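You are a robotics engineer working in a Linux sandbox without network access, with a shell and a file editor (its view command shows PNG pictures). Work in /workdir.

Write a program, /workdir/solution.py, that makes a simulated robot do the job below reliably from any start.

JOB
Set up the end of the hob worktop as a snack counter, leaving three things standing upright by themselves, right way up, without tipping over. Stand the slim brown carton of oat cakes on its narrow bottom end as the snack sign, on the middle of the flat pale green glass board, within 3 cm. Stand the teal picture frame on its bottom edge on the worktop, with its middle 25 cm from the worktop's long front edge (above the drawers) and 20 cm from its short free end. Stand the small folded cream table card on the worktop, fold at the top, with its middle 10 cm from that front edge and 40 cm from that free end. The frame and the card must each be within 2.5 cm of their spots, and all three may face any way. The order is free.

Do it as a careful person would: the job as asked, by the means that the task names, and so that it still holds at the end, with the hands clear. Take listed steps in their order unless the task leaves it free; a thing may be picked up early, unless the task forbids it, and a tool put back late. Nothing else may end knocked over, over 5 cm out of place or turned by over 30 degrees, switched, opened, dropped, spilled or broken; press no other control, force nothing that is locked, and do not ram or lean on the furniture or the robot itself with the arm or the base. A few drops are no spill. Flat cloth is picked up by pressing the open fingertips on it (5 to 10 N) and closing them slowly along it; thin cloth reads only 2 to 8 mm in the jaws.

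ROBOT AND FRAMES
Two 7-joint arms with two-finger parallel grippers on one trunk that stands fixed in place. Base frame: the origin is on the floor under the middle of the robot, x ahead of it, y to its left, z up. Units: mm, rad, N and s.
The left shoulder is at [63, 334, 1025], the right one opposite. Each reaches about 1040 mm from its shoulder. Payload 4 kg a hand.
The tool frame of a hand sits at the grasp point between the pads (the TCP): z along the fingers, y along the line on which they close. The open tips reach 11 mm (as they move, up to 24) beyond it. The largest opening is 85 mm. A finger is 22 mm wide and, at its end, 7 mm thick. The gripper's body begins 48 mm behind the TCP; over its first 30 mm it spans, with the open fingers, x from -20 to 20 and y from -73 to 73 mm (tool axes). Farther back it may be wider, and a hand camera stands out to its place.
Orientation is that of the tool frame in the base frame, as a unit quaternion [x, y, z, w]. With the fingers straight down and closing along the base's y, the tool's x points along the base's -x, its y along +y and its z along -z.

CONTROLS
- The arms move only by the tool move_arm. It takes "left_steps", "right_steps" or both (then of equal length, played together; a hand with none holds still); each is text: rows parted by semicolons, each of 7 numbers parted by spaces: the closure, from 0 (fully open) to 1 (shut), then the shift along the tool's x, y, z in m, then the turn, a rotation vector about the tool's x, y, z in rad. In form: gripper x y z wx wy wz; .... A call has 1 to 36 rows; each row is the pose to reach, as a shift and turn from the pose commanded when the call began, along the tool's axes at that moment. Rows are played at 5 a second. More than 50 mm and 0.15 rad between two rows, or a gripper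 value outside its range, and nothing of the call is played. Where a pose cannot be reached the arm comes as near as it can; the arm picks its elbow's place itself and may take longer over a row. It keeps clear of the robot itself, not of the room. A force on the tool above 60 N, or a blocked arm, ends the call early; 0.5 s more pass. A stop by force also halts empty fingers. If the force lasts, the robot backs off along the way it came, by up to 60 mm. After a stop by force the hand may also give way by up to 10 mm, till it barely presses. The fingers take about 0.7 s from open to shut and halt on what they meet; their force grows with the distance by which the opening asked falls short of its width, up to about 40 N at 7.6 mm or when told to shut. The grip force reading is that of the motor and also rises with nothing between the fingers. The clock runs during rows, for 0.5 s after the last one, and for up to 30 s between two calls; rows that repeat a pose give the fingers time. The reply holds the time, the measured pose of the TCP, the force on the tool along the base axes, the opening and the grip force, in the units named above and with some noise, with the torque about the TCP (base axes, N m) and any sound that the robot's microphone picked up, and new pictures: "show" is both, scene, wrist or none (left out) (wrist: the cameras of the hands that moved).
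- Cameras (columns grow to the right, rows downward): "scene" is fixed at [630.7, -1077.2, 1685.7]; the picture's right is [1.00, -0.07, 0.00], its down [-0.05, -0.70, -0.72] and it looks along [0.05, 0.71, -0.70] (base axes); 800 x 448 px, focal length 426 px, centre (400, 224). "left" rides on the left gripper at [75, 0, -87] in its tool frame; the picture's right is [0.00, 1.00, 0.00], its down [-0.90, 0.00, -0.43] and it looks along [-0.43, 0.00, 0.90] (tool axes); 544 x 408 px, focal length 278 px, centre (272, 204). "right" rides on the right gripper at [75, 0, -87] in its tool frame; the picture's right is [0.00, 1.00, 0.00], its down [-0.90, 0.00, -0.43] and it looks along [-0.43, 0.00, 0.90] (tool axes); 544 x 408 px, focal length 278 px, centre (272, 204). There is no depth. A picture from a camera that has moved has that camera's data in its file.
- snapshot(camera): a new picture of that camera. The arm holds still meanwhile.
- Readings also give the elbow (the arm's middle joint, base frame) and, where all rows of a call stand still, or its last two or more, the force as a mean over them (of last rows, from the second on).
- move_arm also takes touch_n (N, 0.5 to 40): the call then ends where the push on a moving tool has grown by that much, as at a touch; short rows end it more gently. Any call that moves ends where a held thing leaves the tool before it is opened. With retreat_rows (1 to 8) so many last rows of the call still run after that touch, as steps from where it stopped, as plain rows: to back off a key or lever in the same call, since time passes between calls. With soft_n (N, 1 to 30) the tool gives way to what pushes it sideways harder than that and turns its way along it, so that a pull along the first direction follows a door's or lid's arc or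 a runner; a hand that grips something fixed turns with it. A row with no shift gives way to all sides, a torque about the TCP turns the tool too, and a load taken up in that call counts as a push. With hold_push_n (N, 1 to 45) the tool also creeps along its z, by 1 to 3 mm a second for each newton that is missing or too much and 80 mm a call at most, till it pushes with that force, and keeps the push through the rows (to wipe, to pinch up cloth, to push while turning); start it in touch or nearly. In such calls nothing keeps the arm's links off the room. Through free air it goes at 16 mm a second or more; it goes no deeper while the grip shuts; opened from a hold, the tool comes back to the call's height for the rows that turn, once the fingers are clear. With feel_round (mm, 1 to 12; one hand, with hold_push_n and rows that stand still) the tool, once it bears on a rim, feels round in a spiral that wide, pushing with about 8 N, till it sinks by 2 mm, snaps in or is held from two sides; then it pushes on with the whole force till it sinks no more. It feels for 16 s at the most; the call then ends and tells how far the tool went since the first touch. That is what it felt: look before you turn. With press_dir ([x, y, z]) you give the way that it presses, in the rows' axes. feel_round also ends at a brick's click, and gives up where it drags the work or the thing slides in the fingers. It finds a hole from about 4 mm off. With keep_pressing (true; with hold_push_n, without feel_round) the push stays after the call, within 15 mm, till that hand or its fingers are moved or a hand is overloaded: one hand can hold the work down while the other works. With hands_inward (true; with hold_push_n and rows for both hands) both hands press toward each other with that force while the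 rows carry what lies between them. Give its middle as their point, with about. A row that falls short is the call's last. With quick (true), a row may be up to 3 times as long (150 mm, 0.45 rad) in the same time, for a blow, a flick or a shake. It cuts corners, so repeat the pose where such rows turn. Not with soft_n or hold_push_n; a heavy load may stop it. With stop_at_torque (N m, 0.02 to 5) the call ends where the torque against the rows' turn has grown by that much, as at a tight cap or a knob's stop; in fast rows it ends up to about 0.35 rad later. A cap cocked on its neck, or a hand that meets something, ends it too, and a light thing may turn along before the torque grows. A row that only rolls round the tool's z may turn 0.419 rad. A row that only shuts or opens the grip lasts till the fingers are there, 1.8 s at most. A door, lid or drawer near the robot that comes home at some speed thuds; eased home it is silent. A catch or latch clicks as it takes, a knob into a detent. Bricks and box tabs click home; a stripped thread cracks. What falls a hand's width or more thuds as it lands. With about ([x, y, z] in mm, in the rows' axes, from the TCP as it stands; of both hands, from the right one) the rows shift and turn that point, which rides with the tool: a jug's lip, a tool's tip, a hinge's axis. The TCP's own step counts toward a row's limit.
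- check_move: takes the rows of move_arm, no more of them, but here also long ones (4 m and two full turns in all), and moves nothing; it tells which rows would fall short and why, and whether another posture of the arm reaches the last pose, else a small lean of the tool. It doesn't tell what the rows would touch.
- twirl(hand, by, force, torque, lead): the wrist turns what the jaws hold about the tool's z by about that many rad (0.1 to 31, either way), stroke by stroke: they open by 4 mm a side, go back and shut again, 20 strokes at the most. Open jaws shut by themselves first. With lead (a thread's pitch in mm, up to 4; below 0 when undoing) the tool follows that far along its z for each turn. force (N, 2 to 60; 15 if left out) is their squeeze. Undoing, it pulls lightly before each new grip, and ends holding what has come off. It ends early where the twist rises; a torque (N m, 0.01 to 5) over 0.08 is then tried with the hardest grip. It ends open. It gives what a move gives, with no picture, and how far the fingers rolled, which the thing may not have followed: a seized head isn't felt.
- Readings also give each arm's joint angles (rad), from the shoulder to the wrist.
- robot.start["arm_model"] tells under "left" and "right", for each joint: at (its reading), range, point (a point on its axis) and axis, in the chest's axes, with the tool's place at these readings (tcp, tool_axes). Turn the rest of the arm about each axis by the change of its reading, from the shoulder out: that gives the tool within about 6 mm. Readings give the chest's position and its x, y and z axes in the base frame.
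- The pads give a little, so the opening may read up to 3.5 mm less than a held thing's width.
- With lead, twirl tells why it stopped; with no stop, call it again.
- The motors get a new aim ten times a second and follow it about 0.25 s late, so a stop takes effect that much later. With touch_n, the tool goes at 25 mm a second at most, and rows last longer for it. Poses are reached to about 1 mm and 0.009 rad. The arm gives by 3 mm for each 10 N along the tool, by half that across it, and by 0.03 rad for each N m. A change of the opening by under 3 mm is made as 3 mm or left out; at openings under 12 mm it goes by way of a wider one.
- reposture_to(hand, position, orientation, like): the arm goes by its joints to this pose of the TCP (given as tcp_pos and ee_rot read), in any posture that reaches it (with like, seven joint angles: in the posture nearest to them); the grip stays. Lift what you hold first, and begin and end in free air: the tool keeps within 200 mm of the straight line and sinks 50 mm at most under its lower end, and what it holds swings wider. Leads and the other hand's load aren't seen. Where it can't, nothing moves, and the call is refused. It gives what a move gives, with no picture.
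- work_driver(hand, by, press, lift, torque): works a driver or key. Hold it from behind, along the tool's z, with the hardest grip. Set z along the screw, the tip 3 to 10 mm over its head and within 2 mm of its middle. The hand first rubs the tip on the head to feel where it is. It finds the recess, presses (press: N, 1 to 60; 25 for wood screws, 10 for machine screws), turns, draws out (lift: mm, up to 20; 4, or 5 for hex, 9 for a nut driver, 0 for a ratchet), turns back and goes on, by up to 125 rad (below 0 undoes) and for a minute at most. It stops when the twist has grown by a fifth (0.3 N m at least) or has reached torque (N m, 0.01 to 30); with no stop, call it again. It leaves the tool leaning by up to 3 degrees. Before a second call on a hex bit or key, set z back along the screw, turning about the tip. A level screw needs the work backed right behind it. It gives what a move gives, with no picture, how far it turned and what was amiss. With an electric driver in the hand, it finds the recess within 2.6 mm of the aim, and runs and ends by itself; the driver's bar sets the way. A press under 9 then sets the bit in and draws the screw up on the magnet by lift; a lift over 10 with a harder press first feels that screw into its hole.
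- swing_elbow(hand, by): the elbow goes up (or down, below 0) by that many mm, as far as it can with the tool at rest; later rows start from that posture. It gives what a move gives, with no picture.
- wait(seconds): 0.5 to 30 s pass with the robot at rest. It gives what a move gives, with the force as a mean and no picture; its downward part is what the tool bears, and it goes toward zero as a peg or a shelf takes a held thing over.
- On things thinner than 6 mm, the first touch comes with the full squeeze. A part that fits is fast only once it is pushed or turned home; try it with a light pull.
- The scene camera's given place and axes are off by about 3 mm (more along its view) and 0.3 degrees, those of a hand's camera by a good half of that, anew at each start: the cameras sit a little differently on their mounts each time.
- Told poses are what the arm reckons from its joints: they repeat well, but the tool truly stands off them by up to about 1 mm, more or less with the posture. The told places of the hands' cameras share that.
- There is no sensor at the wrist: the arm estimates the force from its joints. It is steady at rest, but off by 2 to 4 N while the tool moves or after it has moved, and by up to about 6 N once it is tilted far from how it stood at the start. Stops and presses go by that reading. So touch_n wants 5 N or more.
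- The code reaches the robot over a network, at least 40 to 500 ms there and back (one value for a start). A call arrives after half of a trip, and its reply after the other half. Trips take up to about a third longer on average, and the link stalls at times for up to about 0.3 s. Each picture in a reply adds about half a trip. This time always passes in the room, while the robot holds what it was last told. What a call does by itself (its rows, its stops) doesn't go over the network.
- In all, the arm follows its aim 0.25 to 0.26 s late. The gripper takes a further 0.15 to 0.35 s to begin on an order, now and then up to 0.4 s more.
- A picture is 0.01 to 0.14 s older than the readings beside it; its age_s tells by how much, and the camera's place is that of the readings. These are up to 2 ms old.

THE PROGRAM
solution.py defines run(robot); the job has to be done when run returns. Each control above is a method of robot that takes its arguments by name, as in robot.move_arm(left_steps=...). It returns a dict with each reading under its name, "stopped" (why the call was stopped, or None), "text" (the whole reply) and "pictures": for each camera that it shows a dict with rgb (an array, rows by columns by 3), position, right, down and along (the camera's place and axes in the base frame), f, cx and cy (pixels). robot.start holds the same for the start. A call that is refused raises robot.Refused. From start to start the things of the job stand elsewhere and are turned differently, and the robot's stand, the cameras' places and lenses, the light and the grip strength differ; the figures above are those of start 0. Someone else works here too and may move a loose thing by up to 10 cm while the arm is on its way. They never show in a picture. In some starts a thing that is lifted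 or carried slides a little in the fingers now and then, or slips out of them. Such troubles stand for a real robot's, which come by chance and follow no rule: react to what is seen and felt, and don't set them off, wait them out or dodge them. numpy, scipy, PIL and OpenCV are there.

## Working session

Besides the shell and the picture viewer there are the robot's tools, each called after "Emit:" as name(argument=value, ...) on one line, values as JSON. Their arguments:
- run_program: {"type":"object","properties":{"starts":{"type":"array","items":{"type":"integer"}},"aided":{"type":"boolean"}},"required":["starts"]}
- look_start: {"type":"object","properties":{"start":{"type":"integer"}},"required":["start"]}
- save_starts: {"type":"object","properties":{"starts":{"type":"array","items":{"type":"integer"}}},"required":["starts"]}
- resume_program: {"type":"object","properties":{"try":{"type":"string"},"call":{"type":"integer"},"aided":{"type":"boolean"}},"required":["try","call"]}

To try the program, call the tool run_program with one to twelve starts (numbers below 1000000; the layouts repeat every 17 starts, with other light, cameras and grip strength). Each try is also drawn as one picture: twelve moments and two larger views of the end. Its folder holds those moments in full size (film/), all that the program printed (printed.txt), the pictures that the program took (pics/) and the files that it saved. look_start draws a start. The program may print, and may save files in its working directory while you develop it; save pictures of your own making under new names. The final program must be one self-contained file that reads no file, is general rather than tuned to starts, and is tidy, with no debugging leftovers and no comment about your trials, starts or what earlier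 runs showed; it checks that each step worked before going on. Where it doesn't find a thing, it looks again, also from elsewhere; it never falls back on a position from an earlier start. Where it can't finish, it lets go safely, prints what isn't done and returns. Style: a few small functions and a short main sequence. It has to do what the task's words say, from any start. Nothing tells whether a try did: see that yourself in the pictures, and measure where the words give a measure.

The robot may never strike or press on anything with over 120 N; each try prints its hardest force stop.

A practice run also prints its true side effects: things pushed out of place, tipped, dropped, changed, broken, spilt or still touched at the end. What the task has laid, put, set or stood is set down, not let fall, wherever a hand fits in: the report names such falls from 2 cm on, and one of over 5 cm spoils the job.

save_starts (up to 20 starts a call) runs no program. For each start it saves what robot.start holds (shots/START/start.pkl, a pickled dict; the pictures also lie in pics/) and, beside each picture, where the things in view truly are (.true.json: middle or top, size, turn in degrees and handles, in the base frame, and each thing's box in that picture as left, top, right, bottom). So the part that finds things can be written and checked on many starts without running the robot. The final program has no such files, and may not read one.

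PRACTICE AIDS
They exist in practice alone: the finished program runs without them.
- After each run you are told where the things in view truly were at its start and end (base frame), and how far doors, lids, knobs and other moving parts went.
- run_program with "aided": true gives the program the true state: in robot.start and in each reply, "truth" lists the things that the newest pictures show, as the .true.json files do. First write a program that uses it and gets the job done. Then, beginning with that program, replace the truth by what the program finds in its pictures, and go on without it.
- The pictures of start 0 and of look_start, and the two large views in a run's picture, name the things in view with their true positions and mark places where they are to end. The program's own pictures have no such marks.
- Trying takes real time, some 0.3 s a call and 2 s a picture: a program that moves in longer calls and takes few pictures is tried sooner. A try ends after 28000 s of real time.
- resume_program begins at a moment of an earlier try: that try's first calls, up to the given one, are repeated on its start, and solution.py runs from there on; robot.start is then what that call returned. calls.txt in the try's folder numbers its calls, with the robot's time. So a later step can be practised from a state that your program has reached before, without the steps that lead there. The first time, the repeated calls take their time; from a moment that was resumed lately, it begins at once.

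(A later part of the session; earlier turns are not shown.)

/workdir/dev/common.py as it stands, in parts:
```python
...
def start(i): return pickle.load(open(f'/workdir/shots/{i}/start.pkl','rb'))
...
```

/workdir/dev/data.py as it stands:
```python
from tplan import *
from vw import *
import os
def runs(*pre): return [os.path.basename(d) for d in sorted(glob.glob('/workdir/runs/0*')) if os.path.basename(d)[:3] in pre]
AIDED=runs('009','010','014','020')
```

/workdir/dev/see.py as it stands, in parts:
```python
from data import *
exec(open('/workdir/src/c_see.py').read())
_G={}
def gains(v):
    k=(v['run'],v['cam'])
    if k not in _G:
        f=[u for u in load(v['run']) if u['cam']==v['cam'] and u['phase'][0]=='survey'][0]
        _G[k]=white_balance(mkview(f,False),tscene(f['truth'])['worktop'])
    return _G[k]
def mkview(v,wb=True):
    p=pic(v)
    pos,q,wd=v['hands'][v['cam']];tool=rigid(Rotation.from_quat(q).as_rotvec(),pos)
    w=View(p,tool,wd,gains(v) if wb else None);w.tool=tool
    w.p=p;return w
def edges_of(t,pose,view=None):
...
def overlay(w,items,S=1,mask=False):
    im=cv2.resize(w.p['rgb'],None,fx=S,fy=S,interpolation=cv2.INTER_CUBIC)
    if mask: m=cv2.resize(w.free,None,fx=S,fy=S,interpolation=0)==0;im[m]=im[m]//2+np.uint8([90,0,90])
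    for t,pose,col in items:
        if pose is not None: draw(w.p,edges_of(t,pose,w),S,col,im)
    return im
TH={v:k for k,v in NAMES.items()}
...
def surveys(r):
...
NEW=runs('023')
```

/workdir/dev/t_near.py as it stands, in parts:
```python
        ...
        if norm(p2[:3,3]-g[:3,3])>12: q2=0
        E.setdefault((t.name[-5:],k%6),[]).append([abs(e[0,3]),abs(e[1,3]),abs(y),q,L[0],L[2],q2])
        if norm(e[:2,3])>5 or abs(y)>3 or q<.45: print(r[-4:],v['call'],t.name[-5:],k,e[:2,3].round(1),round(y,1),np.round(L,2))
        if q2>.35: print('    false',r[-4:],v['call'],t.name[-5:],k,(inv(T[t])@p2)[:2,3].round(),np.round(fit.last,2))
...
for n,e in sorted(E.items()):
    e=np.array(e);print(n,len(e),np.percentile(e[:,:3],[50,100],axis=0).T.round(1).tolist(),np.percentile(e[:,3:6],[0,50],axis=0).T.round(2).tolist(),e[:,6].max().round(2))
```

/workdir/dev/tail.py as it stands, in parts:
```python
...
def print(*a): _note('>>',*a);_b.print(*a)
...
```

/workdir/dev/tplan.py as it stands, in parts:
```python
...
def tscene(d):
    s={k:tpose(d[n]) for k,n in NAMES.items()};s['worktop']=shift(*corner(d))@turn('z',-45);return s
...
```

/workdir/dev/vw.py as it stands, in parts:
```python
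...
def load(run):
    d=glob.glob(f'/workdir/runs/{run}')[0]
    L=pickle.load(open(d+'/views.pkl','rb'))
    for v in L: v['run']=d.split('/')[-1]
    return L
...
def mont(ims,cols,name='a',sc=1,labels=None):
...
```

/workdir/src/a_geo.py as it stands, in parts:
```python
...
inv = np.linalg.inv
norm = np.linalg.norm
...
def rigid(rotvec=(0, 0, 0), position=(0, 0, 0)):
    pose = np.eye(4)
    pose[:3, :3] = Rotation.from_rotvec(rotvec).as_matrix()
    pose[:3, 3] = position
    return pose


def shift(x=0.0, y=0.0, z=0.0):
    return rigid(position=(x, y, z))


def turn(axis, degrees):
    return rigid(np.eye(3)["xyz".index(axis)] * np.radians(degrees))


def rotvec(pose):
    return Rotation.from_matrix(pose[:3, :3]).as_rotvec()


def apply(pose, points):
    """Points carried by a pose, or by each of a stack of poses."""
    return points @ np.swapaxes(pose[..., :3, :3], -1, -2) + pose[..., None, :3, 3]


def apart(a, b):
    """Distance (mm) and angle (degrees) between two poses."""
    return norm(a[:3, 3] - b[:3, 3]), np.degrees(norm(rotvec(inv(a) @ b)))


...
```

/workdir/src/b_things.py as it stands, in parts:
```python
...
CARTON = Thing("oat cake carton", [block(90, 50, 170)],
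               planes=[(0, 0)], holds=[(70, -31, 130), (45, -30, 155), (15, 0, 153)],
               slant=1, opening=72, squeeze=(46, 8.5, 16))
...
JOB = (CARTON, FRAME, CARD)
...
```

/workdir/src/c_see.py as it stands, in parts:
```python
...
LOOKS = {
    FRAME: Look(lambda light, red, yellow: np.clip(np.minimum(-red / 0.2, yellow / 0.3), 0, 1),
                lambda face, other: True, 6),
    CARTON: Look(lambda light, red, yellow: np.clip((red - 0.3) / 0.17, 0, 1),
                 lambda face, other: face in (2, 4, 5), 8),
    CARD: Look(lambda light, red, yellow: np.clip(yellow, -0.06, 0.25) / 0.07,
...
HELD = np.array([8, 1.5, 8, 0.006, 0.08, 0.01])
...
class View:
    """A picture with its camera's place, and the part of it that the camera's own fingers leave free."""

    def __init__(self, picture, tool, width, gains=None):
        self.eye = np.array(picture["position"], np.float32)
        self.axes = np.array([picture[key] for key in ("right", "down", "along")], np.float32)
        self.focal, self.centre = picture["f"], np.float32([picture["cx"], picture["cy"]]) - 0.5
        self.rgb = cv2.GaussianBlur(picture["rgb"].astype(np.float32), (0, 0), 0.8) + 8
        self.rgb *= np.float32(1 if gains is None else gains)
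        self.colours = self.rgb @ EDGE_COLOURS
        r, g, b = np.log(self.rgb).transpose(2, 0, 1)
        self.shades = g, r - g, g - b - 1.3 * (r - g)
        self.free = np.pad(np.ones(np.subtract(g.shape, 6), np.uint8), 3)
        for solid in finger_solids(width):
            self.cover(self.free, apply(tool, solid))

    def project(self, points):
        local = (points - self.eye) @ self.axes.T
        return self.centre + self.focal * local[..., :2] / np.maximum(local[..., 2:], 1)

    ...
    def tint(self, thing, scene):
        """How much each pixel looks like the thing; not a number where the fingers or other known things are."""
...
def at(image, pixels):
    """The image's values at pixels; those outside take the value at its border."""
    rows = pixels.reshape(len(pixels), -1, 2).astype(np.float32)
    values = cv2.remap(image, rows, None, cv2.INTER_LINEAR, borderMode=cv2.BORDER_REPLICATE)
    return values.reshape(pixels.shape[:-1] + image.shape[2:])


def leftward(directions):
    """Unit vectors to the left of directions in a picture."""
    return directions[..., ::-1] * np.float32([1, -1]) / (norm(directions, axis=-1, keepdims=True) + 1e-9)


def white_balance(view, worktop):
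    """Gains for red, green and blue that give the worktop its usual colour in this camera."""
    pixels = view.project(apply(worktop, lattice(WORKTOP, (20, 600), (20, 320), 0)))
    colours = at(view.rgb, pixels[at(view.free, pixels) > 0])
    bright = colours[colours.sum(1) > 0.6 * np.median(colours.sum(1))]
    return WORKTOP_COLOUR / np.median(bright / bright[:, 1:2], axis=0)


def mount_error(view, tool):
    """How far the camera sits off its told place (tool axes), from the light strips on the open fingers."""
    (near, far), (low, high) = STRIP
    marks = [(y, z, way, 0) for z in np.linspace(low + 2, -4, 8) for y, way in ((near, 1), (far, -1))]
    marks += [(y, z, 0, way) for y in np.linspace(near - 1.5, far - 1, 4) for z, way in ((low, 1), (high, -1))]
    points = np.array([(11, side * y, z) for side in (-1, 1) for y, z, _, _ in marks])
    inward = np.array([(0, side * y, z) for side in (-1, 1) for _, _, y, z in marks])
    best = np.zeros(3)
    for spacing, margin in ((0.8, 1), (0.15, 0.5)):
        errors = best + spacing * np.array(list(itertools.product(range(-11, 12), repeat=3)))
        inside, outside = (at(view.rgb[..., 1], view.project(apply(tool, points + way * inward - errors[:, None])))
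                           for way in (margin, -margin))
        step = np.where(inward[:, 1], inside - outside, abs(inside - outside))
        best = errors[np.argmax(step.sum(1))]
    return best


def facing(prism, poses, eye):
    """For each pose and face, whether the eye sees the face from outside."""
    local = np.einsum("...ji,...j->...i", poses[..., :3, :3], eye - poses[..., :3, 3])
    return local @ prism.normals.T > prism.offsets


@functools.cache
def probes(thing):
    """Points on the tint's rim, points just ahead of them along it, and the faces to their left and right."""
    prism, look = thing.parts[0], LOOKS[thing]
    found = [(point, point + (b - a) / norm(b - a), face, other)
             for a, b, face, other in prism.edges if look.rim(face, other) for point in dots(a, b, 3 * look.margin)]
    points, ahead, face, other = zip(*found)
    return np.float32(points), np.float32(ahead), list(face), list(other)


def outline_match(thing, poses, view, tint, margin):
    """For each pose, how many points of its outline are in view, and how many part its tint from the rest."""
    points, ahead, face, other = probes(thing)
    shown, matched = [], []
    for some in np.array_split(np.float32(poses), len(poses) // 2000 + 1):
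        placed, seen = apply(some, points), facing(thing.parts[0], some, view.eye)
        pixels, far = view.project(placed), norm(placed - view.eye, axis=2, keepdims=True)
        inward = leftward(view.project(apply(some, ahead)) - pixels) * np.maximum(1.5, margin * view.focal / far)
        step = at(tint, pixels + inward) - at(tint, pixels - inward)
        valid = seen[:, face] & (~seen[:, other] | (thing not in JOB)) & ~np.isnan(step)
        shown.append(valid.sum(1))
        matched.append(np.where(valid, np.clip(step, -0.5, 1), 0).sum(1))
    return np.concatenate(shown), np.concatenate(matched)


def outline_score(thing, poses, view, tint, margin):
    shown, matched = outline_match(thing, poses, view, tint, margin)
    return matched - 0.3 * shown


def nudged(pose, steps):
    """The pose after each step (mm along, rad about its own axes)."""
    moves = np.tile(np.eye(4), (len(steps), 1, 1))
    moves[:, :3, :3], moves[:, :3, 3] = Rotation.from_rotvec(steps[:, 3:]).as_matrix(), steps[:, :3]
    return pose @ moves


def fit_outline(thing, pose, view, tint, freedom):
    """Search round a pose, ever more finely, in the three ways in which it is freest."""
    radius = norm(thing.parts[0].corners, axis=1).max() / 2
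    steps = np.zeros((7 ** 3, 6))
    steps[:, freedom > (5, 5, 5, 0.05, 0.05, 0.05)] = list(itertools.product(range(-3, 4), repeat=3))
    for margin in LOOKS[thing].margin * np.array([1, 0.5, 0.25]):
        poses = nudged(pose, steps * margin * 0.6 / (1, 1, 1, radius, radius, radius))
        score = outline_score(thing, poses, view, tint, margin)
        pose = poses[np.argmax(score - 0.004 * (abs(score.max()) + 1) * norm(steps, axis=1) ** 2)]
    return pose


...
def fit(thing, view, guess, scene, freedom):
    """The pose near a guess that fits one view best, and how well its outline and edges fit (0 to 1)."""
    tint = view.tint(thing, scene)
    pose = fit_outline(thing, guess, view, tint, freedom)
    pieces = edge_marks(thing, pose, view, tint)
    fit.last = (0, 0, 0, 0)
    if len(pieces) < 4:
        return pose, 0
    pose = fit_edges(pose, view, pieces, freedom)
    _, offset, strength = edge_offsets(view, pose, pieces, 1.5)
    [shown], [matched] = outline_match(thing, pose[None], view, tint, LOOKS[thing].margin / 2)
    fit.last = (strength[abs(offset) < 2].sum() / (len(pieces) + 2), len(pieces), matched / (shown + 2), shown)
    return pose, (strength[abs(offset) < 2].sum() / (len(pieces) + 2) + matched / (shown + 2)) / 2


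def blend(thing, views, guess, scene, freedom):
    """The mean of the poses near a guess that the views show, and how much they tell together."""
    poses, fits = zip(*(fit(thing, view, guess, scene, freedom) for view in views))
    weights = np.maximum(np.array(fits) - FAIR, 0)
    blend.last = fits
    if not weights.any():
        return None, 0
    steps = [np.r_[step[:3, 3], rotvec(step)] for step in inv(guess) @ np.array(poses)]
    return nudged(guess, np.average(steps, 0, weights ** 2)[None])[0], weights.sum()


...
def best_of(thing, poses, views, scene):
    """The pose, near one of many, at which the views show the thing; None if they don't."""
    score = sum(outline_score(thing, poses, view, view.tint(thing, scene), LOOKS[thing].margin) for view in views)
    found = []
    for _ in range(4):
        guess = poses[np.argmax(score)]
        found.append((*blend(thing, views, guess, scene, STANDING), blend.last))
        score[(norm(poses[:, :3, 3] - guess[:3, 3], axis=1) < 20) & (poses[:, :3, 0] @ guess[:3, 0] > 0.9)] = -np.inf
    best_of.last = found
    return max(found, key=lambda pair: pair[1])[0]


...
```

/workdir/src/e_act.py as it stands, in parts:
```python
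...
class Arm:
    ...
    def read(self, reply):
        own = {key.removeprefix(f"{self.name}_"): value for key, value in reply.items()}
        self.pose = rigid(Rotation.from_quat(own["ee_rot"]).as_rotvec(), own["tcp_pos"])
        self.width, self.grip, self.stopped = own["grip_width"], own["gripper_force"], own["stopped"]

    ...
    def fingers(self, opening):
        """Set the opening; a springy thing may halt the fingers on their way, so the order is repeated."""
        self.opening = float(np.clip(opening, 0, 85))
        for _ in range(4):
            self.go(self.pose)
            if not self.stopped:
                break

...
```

```bash
cd /workdir/dev; cat > t_m.py <<'E'
from see import *
for r in ('023_start1021','023_start1014'):
    i=int(r.split('start')[1]);s=start(i)
    tool=rigid(Rotation.from_quat(s['right_ee_rot']).as_rotvec(),s['right_tcp_pos']);w=View(s['pictures']['right'],tool,85);w.tool=tool
    W=[w]+[mkview(v) for S in surveys(r) for v in S[:2]]
    for w in W:
        R=w.tool[:3,:3]
        print(r[-4:],apply(inv(w.tool),w.eye[None])[0].round(2),(w.axes@R)[2].round(4),(w.axes@R)[0].round(4),w.project(apply(w.tool,np.array([[11,44.5,7.5]])))[0].round(1),mount_error(w,w.tool).round(1))
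E
python3 t_m.py; cat ../start0/pics/000_right.json
```

```text
1021 [ 74.9    1.12 -88.3 ] [-4.322e-01  6.000e-04  9.018e-01] [-0.0016  1.     -0.0015] [377.2 242.8] [ 2.7 -0.5  0.4]
1021 [ 76.56  -1.31 -87.37] [-0.4306 -0.      0.9025] [-4.e-04  1.e+00 -1.e-04] [383.5 248.2] [ 0.8  1.9 -0.6]
1021 [ 76.62   0.09 -87.29] [-4.291e-01 -3.000e-04  9.032e-01] [-1.e-04  1.e+00  2.e-04] [380.1 249. ] [ 0.6  0.5 -0.8]
1021 [ 76.52  -0.71 -87.15] [-4.301e-01 -2.000e-04  9.028e-01] [-5.e-04  1.e+00  0.e+00] [382.3 248.6] [ 0.8  1.3 -0.8]
1021 [ 76.7   -0.16 -86.73] [-4.304e-01 -9.000e-04  9.027e-01] [-3.e-04  1.e+00  8.e-04] [381.4 249.5] [ 0.6  0.8 -1.2]
1021 [ 76.13  -0.8  -87.41] [-4.274e-01  5.000e-04  9.040e-01] [-0.0016  1.     -0.0013] [382.3 248.1] [ 1.   1.5 -0.8]
1021 [ 76.55  -0.11 -87.1 ] [-0.4289 -0.0014  0.9034] [2.0e-04 1.0e+00 1.7e-03] [381.2 249.3] [ 0.6  0.8 -1. ]
1021 [ 76.44  -0.75 -87.12] [-0.4293 -0.      0.9031] [-1.5e-03  1.0e+00 -7.0e-04] [382.4 248.6] [ 0.8  1.5 -1. ]
1021 [ 76.23   0.22 -87.28] [-4.286e-01  6.000e-04  9.034e-01] [-0.001   1.     -0.0013] [379.8 248.2] [ 1.   0.3 -0.8]
1014 [ 73.88  -0.4  -88.05] [-4.311e-01  7.000e-04  9.023e-01] [ 9.e-04  1.e+00 -3.e-04] [381.5 241.7] [ 1.9 -0.2  1. ]
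1014 [ 76.31   0.64 -87.25] [-4.301e-01 -9.000e-04  9.028e-01] [-3.e-04  1.e+00  8.e-04] [379.2 248.1] [-0.6 -1.   0.2]
1014 [ 75.46   1.3  -87.46] [-0.4304 -0.0022  0.9026] [-0.0016  1.      0.0017] [378.2 245.9] [ 0.3 -1.5  0.2]
1014 [ 76.08   0.67 -87.37] [-4.296e-01 -5.000e-04  9.030e-01] [-6.e-04  1.e+00  2.e-04] [379.  247.6] [-0.3 -1.1 -0.2]
1014 [ 75.98   0.88 -87.36] [-0.4298 -0.0022  0.903 ] [9.0000e-04 1.0001e+00 2.9000e-03] [379.  247.6] [-0.3 -1.2 -0.1]
1014 [ 76.25   0.53 -87.01] [-4.302e-01 -9.000e-04  9.027e-01] [3.0e-04 1.0e+00 1.3e-03] [379.7 248.4] [-0.6 -1.   0. ]
1014 [ 75.43   1.22 -87.49] [-4.298e-01 -7.000e-04  9.029e-01] [2.e-04 1.e+00 8.e-04] [377.8 246.1] [ 0.2 -1.6  0.4]
1014 [ 75.86   0.54 -87.17] [-4.305e-01 -2.000e-04  9.026e-01] [6.e-04 1.e+00 6.e-04] [379.4 247.3] [-0.2 -1.   0. ]
1014 [ 75.68   0.89 -87.46] [-4.294e-01 -8.000e-04  9.032e-01] [2.e-04 1.e+00 1.e-03] [378.6 246.8] [-0.2 -1.3  0.3]
{"position": [309.2, -251.1, 1224.4], "right": [0.0022, 1.0, 0.001], "down": [0.9031, -0.0024, 0.4294], "along": [0.4294, -0.0001, -0.9031], "f": 278.2, "cx": 272.0, "cy": 204.0, "age_s": 0.043}
```

```bash
cd /workdir && python3 - <<'E'
p='src/c_see.py';s=open(p).read()
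s=s.replace('''def mount_error(view, tool):
    """How far the camera sits off its told place (tool axes), from the light strips on the open fingers."""''','''def camera_mount(view, tool):
    """Where the camera really sits in the tool frame, from the light strips on the open fingers."""''')
s=s.replace('''        best = errors[np.argmax(step.sum(1))]
    return best
''','''        best = errors[np.argmax(step.sum(1))]
    return apply(inv(tool), view.eye[None]) + best
''')
s=s.replace('''    def __init__(self, picture, tool, width, gains=None):
        self.eye = np.array(picture["position"], np.float32)
''','''    def __init__(self, picture, tool, width, mount=None, gains=None):
        self.eye = np.float32(picture["position"] if mount is None else apply(tool, mount)[0])
''')
open(p,'w').write(s)
p='dev/see.py';s=open(p).read()
s=s.replace("_G[k]=white_balance(mkview(f,False),tscene(f['truth'])['worktop'])","w=mkview(f,False);_G[k]=camera_mount(w,w.tool),white_balance(w,tscene(f['truth'])['worktop'])")
s=s.replace("w=View(p,tool,wd,gains(v) if wb else None);w.tool=tool\n    w.p=p","w=View(p,tool,wd,*(gains(v) if wb else ()));w.tool=tool\n    w.p={**p,'position':w.eye}")
open(p,'w').write(s)
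E
cd dev; python3 - <<'E'
s=open('t_near.py').read()
s=s.replace("if norm(e[:2,3])>5 or","if norm(e[:2,3])>3.5 or").replace("[abs(e[0,3]),abs(e[1,3]),abs(y),q,L[0],L[2],q2]","[abs(e[0,3]),abs(e[1,3]),abs(y),q,L[0],L[2],q2,e[0,3],e[1,3]]").replace("e[:,6].max().round(2))","e[:,6].max().round(2),np.median(e[:,7:],0).round(1))")
open('t_near.py','w').write(s)
E
python3 t_near.py
```

```text
    false 1008 17 arton 1 [-78. -57.] [ 0.54 23.    0.17  1.  ]
    false 1009 115  card 1 [22.  1.] [ 0.46 21.    0.58 16.  ]
    false 1010 130  card 5 [-15.   1.] [ 0.69 41.    0.55 12.  ]
    false 1014 23 arton 4 [-51.  -1.] [ 0.46 26.    0.33  4.  ]
    false 1014 67 frame 2 [-72.  -0.] [ 0.7  15.    0.41 28.  ]
    false 1014 115  card 0 [26.  2.] [ 0.52 13.    0.33 16.  ]
1021 17 frame 1 [14.4  0.5] 0.1 [ 0.83 28.    0.5  38.  ]
    false 1024 79 frame 5 [75. -1.] [ 0.58 40.    0.5  10.  ]
    false 1024 121  card 5 [31.  0.] [ 0.28 34.    0.55 15.  ]
    false 1025 162  card 5 [35. -1.] [ 0.41 33.    0.57 14.  ]
1028 120  card 1 [3.5 1. ] -0.4 [ 0.84 30.    0.89 16.  ]
    false 1038 26 frame 5 [37.  1.] [ 0.63 49.    0.47 17.  ]
    false 1038 136 frame 3 [46. -0.] [ 0.61 43.    0.4  18.  ]
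    false 1038 225  card 4 [-29.   2.] [ 0.35 19.    0.52 10.  ]
    false rt34 17 arton 2 [-44.   2.] [ 0.25 31.    0.5   8.  ]
rt40 68 frame 1 [13.1  0.5] -0.1 [ 0.86 38.    0.6  18.  ]
    false rt40 68 frame 1 [59.  1.] [ 0.56 36.    0.4  18.  ]
rt40 72 frame 3 [21.8  0.3] -0.2 [ 0.76 49.    0.67 16.  ]
    false rt43 64 frame 0 [90. -0.] [ 0.38 30.    0.45 34.  ]
    false rt43 68 frame 2 [61.  0.] [ 0.55 38.    0.44 16.  ]
rt43 70 frame 3 [ 9.2 -0.2] 0.0 [ 0.84 41.    0.62 14.  ]
x y yaw (50/max) | q E T (min/50) | false max
(' card', 0) 23 [[0.5, 3.3], [0.2, 1.6], [0.7, 2.0]] [[0.71, 0.81], [0.66, 0.79], [0.64, 0.85]] 0.43 [0.3 0. ]
(' card', 1) 18 [[0.6, 3.5], [0.8, 1.8], [0.4, 2.1]] [[0.72, 0.82], [0.66, 0.85], [0.7, 0.79]] 0.52 [0.4 0.5]
(' card', 2) 18 [[0.6, 2.2], [0.6, 1.2], [0.7, 2.3]] [[0.72, 0.81], [0.7, 0.82], [0.69, 0.81]] 0.34 [0.5 0.3]
(' card', 3) 16 [[0.5, 3.0], [0.5, 1.8], [1.1, 2.2]] [[0.67, 0.8], [0.61, 0.81], [0.72, 0.77]] 0.11 [0.5 0.1]
(' card', 4) 16 [[0.7, 2.6], [0.6, 2.6], [1.1, 2.3]] [[0.69, 0.81], [0.57, 0.84], [0.71, 0.8]] 0.43 [ 0.7 -0. ]
(' card', 5) 12 [[1.6, 3.2], [0.4, 1.4], [0.3, 1.4]] [[0.71, 0.8], [0.55, 0.77], [0.76, 0.89]] 0.62 [1.6 0. ]
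('arton', 0) 24 [[0.5, 1.8], [0.6, 0.9], [0.2, 0.7]] [[0.79, 0.86], [0.82, 0.85], [0.76, 0.88]] 0.16 [-0.2 -0.1]
('arton', 1) 19 [[0.4, 1.3], [0.6, 1.1], [0.2, 0.6]] [[0.85, 0.9], [0.87, 0.9], [0.78, 0.9]] 0.36 [ 0.  -0.1]
('arton', 2) 19 [[0.5, 1.7], [0.4, 1.0], [0.1, 0.6]] [[0.86, 0.9], [0.87, 0.91], [0.8, 0.89]] 0.38 [ 0.4 -0.1]
('arton', 3) 19 [[0.5, 2.1], [0.3, 1.0], [0.1, 0.6]] [[0.86, 0.9], [0.9, 0.92], [0.8, 0.88]] 0.19 [ 0.4 -0.2]
('arton', 4) 19 [[0.4, 2.3], [0.3, 0.9], [0.2, 0.7]] [[0.87, 0.9], [0.89, 0.93], [0.83, 0.87]] 0.4 [ 0.4 -0.2]
('arton', 5) 14 [[0.4, 1.7], [0.3, 1.3], [0.1, 0.3]] [[0.8, 0.89], [0.74, 0.92], [0.8, 0.87]] 0.14 [ 0.3 -0.1]
('frame', 0) 22 [[0.3, 1.6], [0.3, 1.1], [0.1, 0.7]] [[0.85, 0.92], [0.8, 0.93], [0.79, 0.92]] 0.41 [-0.   0.2]
('frame', 1) 18 [[0.4, 14.4], [0.5, 0.8], [0.1, 0.6]] [[0.66, 0.91], [0.83, 0.93], [0.5, 0.9]] 0.48 [0.2 0.1]
('frame', 2) 18 [[0.4, 1.4], [0.4, 0.9], [0.1, 0.4]] [[0.89, 0.91], [0.92, 0.93], [0.86, 0.89]] 0.55 [-0.1  0.2]
('frame', 3) 18 [[0.6, 21.8], [0.4, 0.8], [0.1, 0.2]] [[0.71, 0.9], [0.76, 0.93], [0.62, 0.88]] 0.51 [-0.   0.1]
('frame', 4) 18 [[0.5, 1.2], [0.4, 1.0], [0.1, 0.3]] [[0.86, 0.89], [0.92, 0.94], [0.78, 0.85]] 0.06 [-0.2  0.3]
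('frame', 5) 14 [[0.5, 1.6], [0.4, 1.3], [0.1, 0.5]] [[0.79, 0.88], [0.83, 0.93], [0.65, 0.84]] 0.55 [0.  0.2]
```

```bash
cd /workdir && python3 - <<'E'
p='src/c_see.py';s=open(p).read()
a=s.index("@functools.cache\ndef probes");b=s.index("def nudged")
new='''@functools.cache
def probes(thing):
    """The two ends of each short piece of the tint's rim, and the faces to its left and right."""
    prism, look = thing.parts[0], LOOKS[thing]
    found = [(*ends, face, other) for a, b, face, other in prism.edges if look.rim(face, other)
             for ends in itertools.pairwise(np.linspace(a, b, round(norm(b - a) / look.margin / 3) + 2))]
    starts, ends, face, other = zip(*found)
    return np.float32(starts), np.float32(ends), list(face), list(other)


def outline_match(thing, poses, view, tint, margin):
    """For each pose, how many pixels of its outline are in view, and how many part its tint from the rest."""
    starts, ends, face, other = probes(thing)
    shown, matched = [], []
    for some in np.array_split(np.float32(poses), len(poses) // 2000 + 1):
        placed, seen = apply(some, starts), facing(thing.parts[0], some, view.eye)
        a, b = view.project(placed), view.project(apply(some, ends))
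        inward = leftward(b - a) * np.maximum(1.5, margin * view.focal / norm(placed - view.eye, axis=2))[..., None]
        step = at(tint, (a + b) / 2 + inward) - at(tint, (a + b) / 2 - inward)
        length = norm(b - a, axis=2) * (seen[:, face] & (~seen[:, other] | (thing not in JOB)) & ~np.isnan(step))
        shown.append(length.sum(1))
        matched.append(np.nansum(length * np.clip(step, -0.5, 1), axis=1))
    return np.concatenate(shown), np.concatenate(matched)


def outline_share(*arguments):
    shown, matched = outline_match(*arguments)
    return matched / (shown + 15)


'''
s=s[:a]+new+s[b:]
s=s.replace('''        score = outline_score(thing, poses, view, tint, margin)
        pose = poses[np.argmax(score - 0.004 * (abs(score.max()) + 1) * norm(steps, axis=1) ** 2)]
''','''        pose = poses[np.argmax(outline_share(thing, poses, view, tint, margin) - 0.003 * (steps ** 2).sum(1))]
''')
old=s[s.index("    [shown], [matched] ="):s.index("def blend")]
s=s.replace(old,'''    [outline] = outline_share(thing, pose[None], view, tint, LOOKS[thing].margin / 2)
    fit.last = (strength[abs(offset) < 2].sum() / (len(pieces) + 2), len(pieces), outline)
    return pose, (strength[abs(offset) < 2].sum() / (len(pieces) + 2) + outline) / 2


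''')
s=s.replace('''    score = sum(outline_score(thing, poses, view, view.tint(thing, scene), LOOKS[thing].margin) for view in views)
    found = []
''','''    matches = [outline_match(thing, poses, view, view.tint(thing, scene), LOOKS[thing].margin) for view in views]
    score, found = sum(matched - 0.3 * shown for shown, matched in matches), []
''')
open(p,'w').write(s)
E
cd dev; cat > t_held.py <<'E'
from see import *
rng=np.random.default_rng(0)
R=NEW+runs('020') if len(sys.argv)<2 else runs(*sys.argv[1:])
E={};ims=[];lab=[]
def hp(t,tr):
    x=tr[NAMES[t]];return shift(*x['centre'][:2],x['centre'][2]-t.height/2)@turn('z',x['yaw']+180),x['tilt']
for r in R:
    last=None
    for v in load(r):
        new=v['phase']!=last;last=v['phase']
        if v['phase'][0]!='carry': continue
        t=TH[v['phase'][1]];w=mkview(v);P,tilt=hp(t,v['truth'])
        if new:
            hold=inv(P)@w.tool;p,q=fit(t,w,P,{},HELD);bias=inv(p)@P;k=0
            if q<.6 or apart(p,P)[0]>4: print('first',r[-4:],v['call'],t.name[-5:],np.round(apart(p,P),1),np.round(fit.last,2))
            continue
        k+=1;g=w.tool@inv(bias@hold);p,q=fit(t,w,g,{},HELD);L=fit.last
        true=norm((inv(w.tool@inv(hold))@P@[0,0,t.height/2,1])[:3]-[0,0,t.height/2])
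        now=inv(p@bias)@w.tool;d,a=apart(now,hold);e=(p@bias@[0,0,t.height/2,1])[:3]-(P@[0,0,t.height/2,1])[:3]
        if true<3 and tilt<2:
            dz=[0,0,-18] if k%2 else [*rng.normal(0,4,2),-18]
            g2=shift(*-np.array(dz))@g;p2,q2=fit(t,w,g2,{},HELD)
            miss_=q2 if apart(inv(p2)@w.tool,inv(g2)@w.tool)[0]<9 else 0
            E.setdefault(t.name,[]).append([d,a,norm(e),q,L[0],L[2],miss_])
            if d>4 or a>3 or q<.55:
                print(r[-4:],v['call'],t.name[-5:],k,round(d,1),round(a,1),np.round(L,2));ims.append(overlay(w,[(t,P,(0,255,255)),(t,p,(255,0,255))]));lab.append((r[-4:],v['call']))
        else: print('  slid',r[-4:],v['call'],t.name[-5:],'true %.1f tilt %d'%(true,tilt),'seen %.1f %.1f err %.1f q %.2f'%(d,a,norm(e),q))
print('d a err q E T missed: min/50/99/max')
for n,e in E.items(): print(n,len(e),np.percentile(e,[0,50,99,100],axis=0).T.round(2).tolist())
if ims: mont(ims[::len(ims)//12+1],4,sc=.65,labels=lab[::len(ims)//12+1])
E
(python3 t_near.py > /tmp/near.txt 2>&1 &); python3 t_held.py > /tmp/held.txt; head -50 /tmp/held.txt; tail -4 /tmp/held.txt; wc -l /tmp/held.txt; cat /tmp/near.txt
```

```text
first 1008 29 arton [5.4 1. ] [ 0.92 36.    0.95]
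  slid 1008 35 arton true 8.3 tilt 3 seen 5.7 3.3 err 1.2 q 0.85
  slid 1008 37 arton true 7.8 tilt 3 seen 6.6 1.5 err 0.5 q 0.77
  slid 1008 39 arton true 7.3 tilt 4 seen 9.8 1.7 err 3.8 q 0.70
  slid 1008 41 arton true 7.6 tilt 3 seen 5.7 2.2 err 0.7 q 0.81
  slid 1008 43 arton true 7.0 tilt 3 seen 5.6 3.1 err 1.1 q 0.92
  slid 1008 45 arton true 7.9 tilt 3 seen 10.5 2.6 err 3.5 q 0.75
  slid 1008 47 arton true 7.6 tilt 3 seen 6.6 1.0 err 0.3 q 0.74
  slid 1008 49 arton true 8.1 tilt 3 seen 11.1 3.1 err 4.6 q 0.65
  slid 1008 51 arton true 7.9 tilt 3 seen 5.8 3.0 err 1.4 q 0.89
  slid 1008 53 arton true 7.6 tilt 3 seen 8.3 1.0 err 0.9 q 0.68
first 1009 29 arton [7.  1.3] [ 0.91 35.    0.94]
first 1010 32 arton [5.7 0.2] [ 0.75 36.    0.95]
1010 40 arton 4 10.2 6.1 [ 0.58 35.    0.85]
first 1014 29 arton [5.7 0.9] [ 0.93 39.    0.96]
first 1020 29 arton [4.9 1. ] [ 0.92 37.    0.96]
first 1021 83 arton [5.7 1.2] [ 0.9  36.    0.95]
first 1024 29 arton [4.9 0.9] [ 0.93 40.    0.95]
first 1025 29 arton [5.5 1.3] [ 0.92 39.    0.95]
  slid 1025 31 arton true 19.1 tilt 0 seen 21.5 1.8 err 2.3 q 0.80
first 1028 30 arton [7.  1.4] [ 0.92 34.    0.94]
first 1032 30 arton [5.6 1.1] [ 0.91 37.    0.95]
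  slid 1038 32 frame true 18.5 tilt 0 seen 15.6 1.0 err 3.8 q 0.91
first 1038 61 arton [6.  1.1] [ 0.92 39.    0.88]
  slid 1038 63 arton true 19.5 tilt 0 seen 21.6 2.0 err 1.0 q 0.74
first 1038 94 arton [7.  0.2] [ 0.68 38.    0.9 ]
  slid 1038 146 frame true 18.2 tilt 0 seen 16.1 1.1 err 3.2 q 0.92
first rt43 30 arton [4.8 0.9] [ 0.92 37.    0.88]
  slid rt34 25 arton true 20.4 tilt 0 seen 21.2 2.5 err 8.7 q 0.74
  slid rt34 175  card true 2.5 tilt 3 seen 0.7 2.2 err 1.5 q 0.92
  slid rt34 177  card true 2.3 tilt 2 seen 0.6 2.0 err 1.2 q 0.92
  slid rt34 179  card true 2.4 tilt 3 seen 0.8 1.4 err 1.7 q 0.92
first rt40 27 arton [5.9 1.2] [ 0.92 39.    0.96]
first rt43 25 arton [5.3 1.1] [ 0.92 35.    0.89]
rt43 41 arton 8 11.7 8.0 [ 0.47 38.    0.91]
first rt46 25 arton [6.4 0.2] [ 0.78 37.    0.94]
d a err q E T missed: min/50/99/max
oat cake carton 188 [[0.05, 0.42, 4.25, 11.67], [0.02, 0.27, 2.75, 8.0], [0.19, 0.95, 3.3, 6.06], [0.69, 0.91, 0.94, 0.94], [0.47, 0.91, 0.93, 0.94], [0.77, 0.93, 0.96, 0.96], [0.0, 0.0, 0.0, 0.0]]
picture frame 169 [[0.05, 0.38, 1.16, 1.23], [0.02, 0.25, 0.99, 1.02], [0.2, 0.93, 1.87, 2.01], [0.92, 0.93, 0.93, 0.93], [0.89, 0.9, 0.91, 0.91], [0.95, 0.96, 0.96, 0.96], [0.0, 0.0, 0.7, 0.77]]
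table card 185 [[0.11, 0.55, 1.97, 2.05], [0.04, 0.39, 1.3, 1.46], [0.12, 0.78, 2.17, 2.76], [0.81, 0.92, 0.95, 0.95], [0.79, 0.88, 0.93, 0.94], [0.75, 0.96, 0.97, 0.97], [0.0, 0.0, 0.36, 0.56]]
d a err q E T missed: min/50/99/max
oat cake carton 188 [[0.05, 0.42, 4.25, 11.67], [0.02, 0.27, 2.75, 8.0], [0.19, 0.95, 3.3, 6.06], [0.69, 0.91, 0.94, 0.94], [0.47, 0.91, 0.93, 0.94], [0.77, 0.93, 0.96, 0.96], [0.0, 0.0, 0.0, 0.0]]
picture frame 169 [[0.05, 0.38, 1.16, 1.23], [0.02, 0.25, 0.99, 1.02], [0.2, 0.93, 1.87, 2.01], [0.92, 0.93, 0.93, 0.93], [0.89, 0.9, 0.91, 0.91], [0.95, 0.96, 0.96, 0.96], [0.0, 0.0, 0.7, 0.77]]
table card 185 [[0.11, 0.55, 1.97, 2.05], [0.04, 0.39, 1.3, 1.46], [0.12, 0.78, 2.17, 2.76], [0.81, 0.92, 0.95, 0.95], [0.79, 0.88, 0.93, 0.94], [0.75, 0.96, 0.97, 0.97], [0.0, 0.0, 0.36, 0.56]]
40 /tmp/held.txt
    false 1010 130  card 5 [-23.   1.] [ 0.57 28.    0.57]
    false 1014 19 arton 2 [-84. -14.] [ 0.46 19.    0.49]
    false 1014 23 arton 4 [-51.  -1.] [ 0.48 27.    0.52]
    false 1014 67 frame 2 [-60.  -0.] [ 0.87 17.    0.86]
    false 1014 115  card 0 [28.  2.] [ 0.51 13.    0.4 ]
    false 1020 75 frame 0 [81. -1.] [ 0.39 37.    0.34]
    false 1020 77 frame 1 [-50.  -0.] [ 0.78 23.    0.74]
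    false 1024 17 arton 1 [-48.   3.] [ 0.31 37.    0.48]
    false 1024 79 frame 5 [71. -1.] [ 0.59 43.    0.55]
    false 1025 15 arton 0 [-34.  -0.] [ 0.51 17.    0.55]
    false 1025 98 frame 0 [-99.  -1.] [ 0.36 15.    0.36]
1028 120  card 1 [3.5 1. ] -0.4 [ 0.84 30.    0.95]
    false rt34 92 frame 0 [-64.  -1.] [ 0.58 29.    0.49]
    false rt40 68 frame 1 [66.  1.] [ 0.52 36.    0.45]
    false rt43 19 arton 2 [-81.  16.] [ 0.47 15.    0.5 ]
    false rt43 66 frame 1 [-65.   0.] [ 0.85 17.    0.87]
    false rt43 68 frame 2 [67.  0.] [ 0.51 36.    0.51]
    false rt43 119  card 4 [29.  1.] [ 0.3  32.    0.65]
    false rt46 66 frame 0 [49.  1.] [ 0.61 32.    0.56]
x y yaw (50/max) | q E T (min/50) | false max
(' card', 0) 23 [[0.6, 3.4], [0.3, 1.6], [0.6, 1.9]] [[0.71, 0.83], [0.65, 0.79], [0.66, 0.88]] 0.46 [0.3 0. ]
(' card', 1) 18 [[0.6, 3.5], [0.7, 1.6], [0.7, 2.1]] [[0.78, 0.89], [0.74, 0.85], [0.79, 0.91]] 0.28 [0.3 0.4]
(' card', 2) 18 [[0.6, 2.2], [0.6, 1.2], [0.8, 2.4]] [[0.76, 0.87], [0.7, 0.82], [0.82, 0.92]] 0.3 [0.5 0.2]
(' card', 3) 16 [[0.6, 2.3], [0.4, 1.8], [1.2, 2.2]] [[0.81, 0.87], [0.69, 0.81], [0.86, 0.93]] 0.28 [ 0.6 -0. ]
(' card', 4) 16 [[0.6, 2.6], [0.5, 1.3], [1.4, 2.2]] [[0.77, 0.87], [0.66, 0.8], [0.89, 0.95]] 0.47 [ 0.6 -0.1]
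(' card', 5) 12 [[1.5, 3.2], [0.4, 1.3], [0.3, 1.3]] [[0.75, 0.85], [0.55, 0.74], [0.9, 0.96]] 0.57 [ 1.5 -0. ]
('arton', 0) 24 [[0.5, 1.9], [0.6, 0.9], [0.2, 0.7]] [[0.82, 0.9], [0.82, 0.85], [0.83, 0.94]] 0.53 [-0.2 -0.1]
('arton', 1) 19 [[0.4, 1.3], [0.6, 1.2], [0.2, 0.6]] [[0.89, 0.92], [0.87, 0.9], [0.87, 0.95]] 0.4 [ 0.1 -0. ]
('arton', 2) 19 [[0.5, 1.6], [0.5, 1.0], [0.2, 0.6]] [[0.9, 0.93], [0.88, 0.91], [0.88, 0.96]] 0.48 [ 0.4 -0.2]
('arton', 3) 19 [[0.5, 2.0], [0.3, 1.0], [0.1, 0.6]] [[0.91, 0.93], [0.9, 0.92], [0.89, 0.95]] 0.29 [ 0.3 -0.2]
('arton', 4) 19 [[0.4, 2.4], [0.3, 0.9], [0.1, 0.6]] [[0.91, 0.94], [0.9, 0.93], [0.9, 0.96]] 0.5 [ 0.4 -0.2]
('arton', 5) 14 [[0.4, 1.6], [0.4, 1.3], [0.1, 0.4]] [[0.85, 0.94], [0.73, 0.92], [0.89, 0.96]] 0.24 [ 0.3 -0.2]
('frame', 0) 22 [[0.3, 1.6], [0.3, 1.0], [0.1, 0.7]] [[0.87, 0.94], [0.8, 0.93], [0.83, 0.96]] 0.58 [0.  0.2]
('frame', 1) 18 [[0.4, 1.0], [0.5, 0.8], [0.1, 0.6]] [[0.94, 0.95], [0.92, 0.93], [0.95, 0.97]] 0.86 [0.  0.1]
('frame', 2) 18 [[0.4, 1.4], [0.4, 0.9], [0.1, 0.4]] [[0.95, 0.95], [0.92, 0.93], [0.97, 0.97]] 0.87 [-0.1  0.3]
('frame', 3) 18 [[0.5, 1.6], [0.4, 0.8], [0.1, 0.3]] [[0.94, 0.95], [0.91, 0.94], [0.96, 0.97]] 0.12 [-0.3  0.1]
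('frame', 4) 18 [[0.4, 1.2], [0.4, 1.1], [0.1, 0.3]] [[0.93, 0.95], [0.89, 0.94], [0.95, 0.97]] 0.15 [-0.2  0.3]
('frame', 5) 14 [[0.5, 1.6], [0.4, 1.2], [0.2, 0.4]] [[0.9, 0.94], [0.83, 0.93], [0.95, 0.97]] 0.57 [0.  0.2]
```

```bash
cd /workdir/dev; cat > t_m.py <<'E'
from see import *
ims=[];lab=[]
for r,c in (('023_start1009',29),('023_start1010',32),('023_start1010',40),('020_start43',41),('023_start1008',49),('023_start1025',31)):
    v=[v for v in load(r) if v['call']==c][0];w=mkview(v);x=v['truth']['oat cakes box'];P=shift(*x['centre'][:2],x['centre'][2]-85)@turn('z',x['yaw']+180)
    p,q=fit(CARTON,w,P,{},HELD);print((inv(P)@p)[:3,3].round(1),np.degrees(rotvec(inv(P)@p)).round(1),x)
    ims.append(overlay(w,[(CARTON,P,(0,255,255)),(CARTON,p,(255,0,255))],2,True)[100:,200:900]);lab.append((r[-4:],c))
mont(ims,3,sc=.65,labels=lab)
E
python3 t_m.py | cut -c1-220
```

```text
[ 6.7  0.5 -1.7] [-0.1 -1.3  0.2] {'name': 'oat cakes box', 'centre': [693.0, -208.0, 995.0], 'size': [90.0, 50.0, 170.0], 'yaw': -135.0, 'tilt': 0, 'foot_top_z': [910.0, 1080.0]}
[ 5.  -0.1 -2.8] [-0.   0.2  0. ] {'name': 'oat cakes box', 'centre': [788.0, -264.0, 995.0], 'size': [90.0, 50.0, 170.0], 'yaw': -135.0, 'tilt': 0, 'foot_top_z': [910.0, 1080.0]}
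[ 4.9  0.4 -2.7] [-0.1  2.5  0.1] {'name': 'oat cakes box', 'centre': [834.0, -333.0, 1012.0], 'size': [90.0, 50.0, 170.0], 'yaw': -141.0, 'tilt': 0, 'foot_top_z': [927.0, 1098.0]}
[11.1  0.1  3.2] [-0.1 -9.4  0.1] {'name': 'oat cakes box', 'centre': [884.0, -429.0, 1013.0], 'size': [90.0, 50.0, 170.0], 'yaw': -157.0, 'tilt': 0, 'foot_top_z': [928.0, 1098.0]}
[ 2.9  0.1 -1.3] [0.  0.1 0.2] {'name': 'oat cakes box', 'centre': [938.0, -395.0, 1014.0], 'size': [90.0, 50.0, 170.0], 'yaw': -151.0, 'tilt': 3, 'foot_top_z': [926.0, 1101.0]}
[ 7.4 -0.8 -2.4] [ 0.1 -1.9 -0.2] {'name': 'oat cakes box', 'centre': [825.0, -176.0, 995.0], 'size': [90.0, 50.0, 170.0], 'yaw': -134.0, 'tilt': 0, 'foot_top_z': [910.0, 1080.0]}
```

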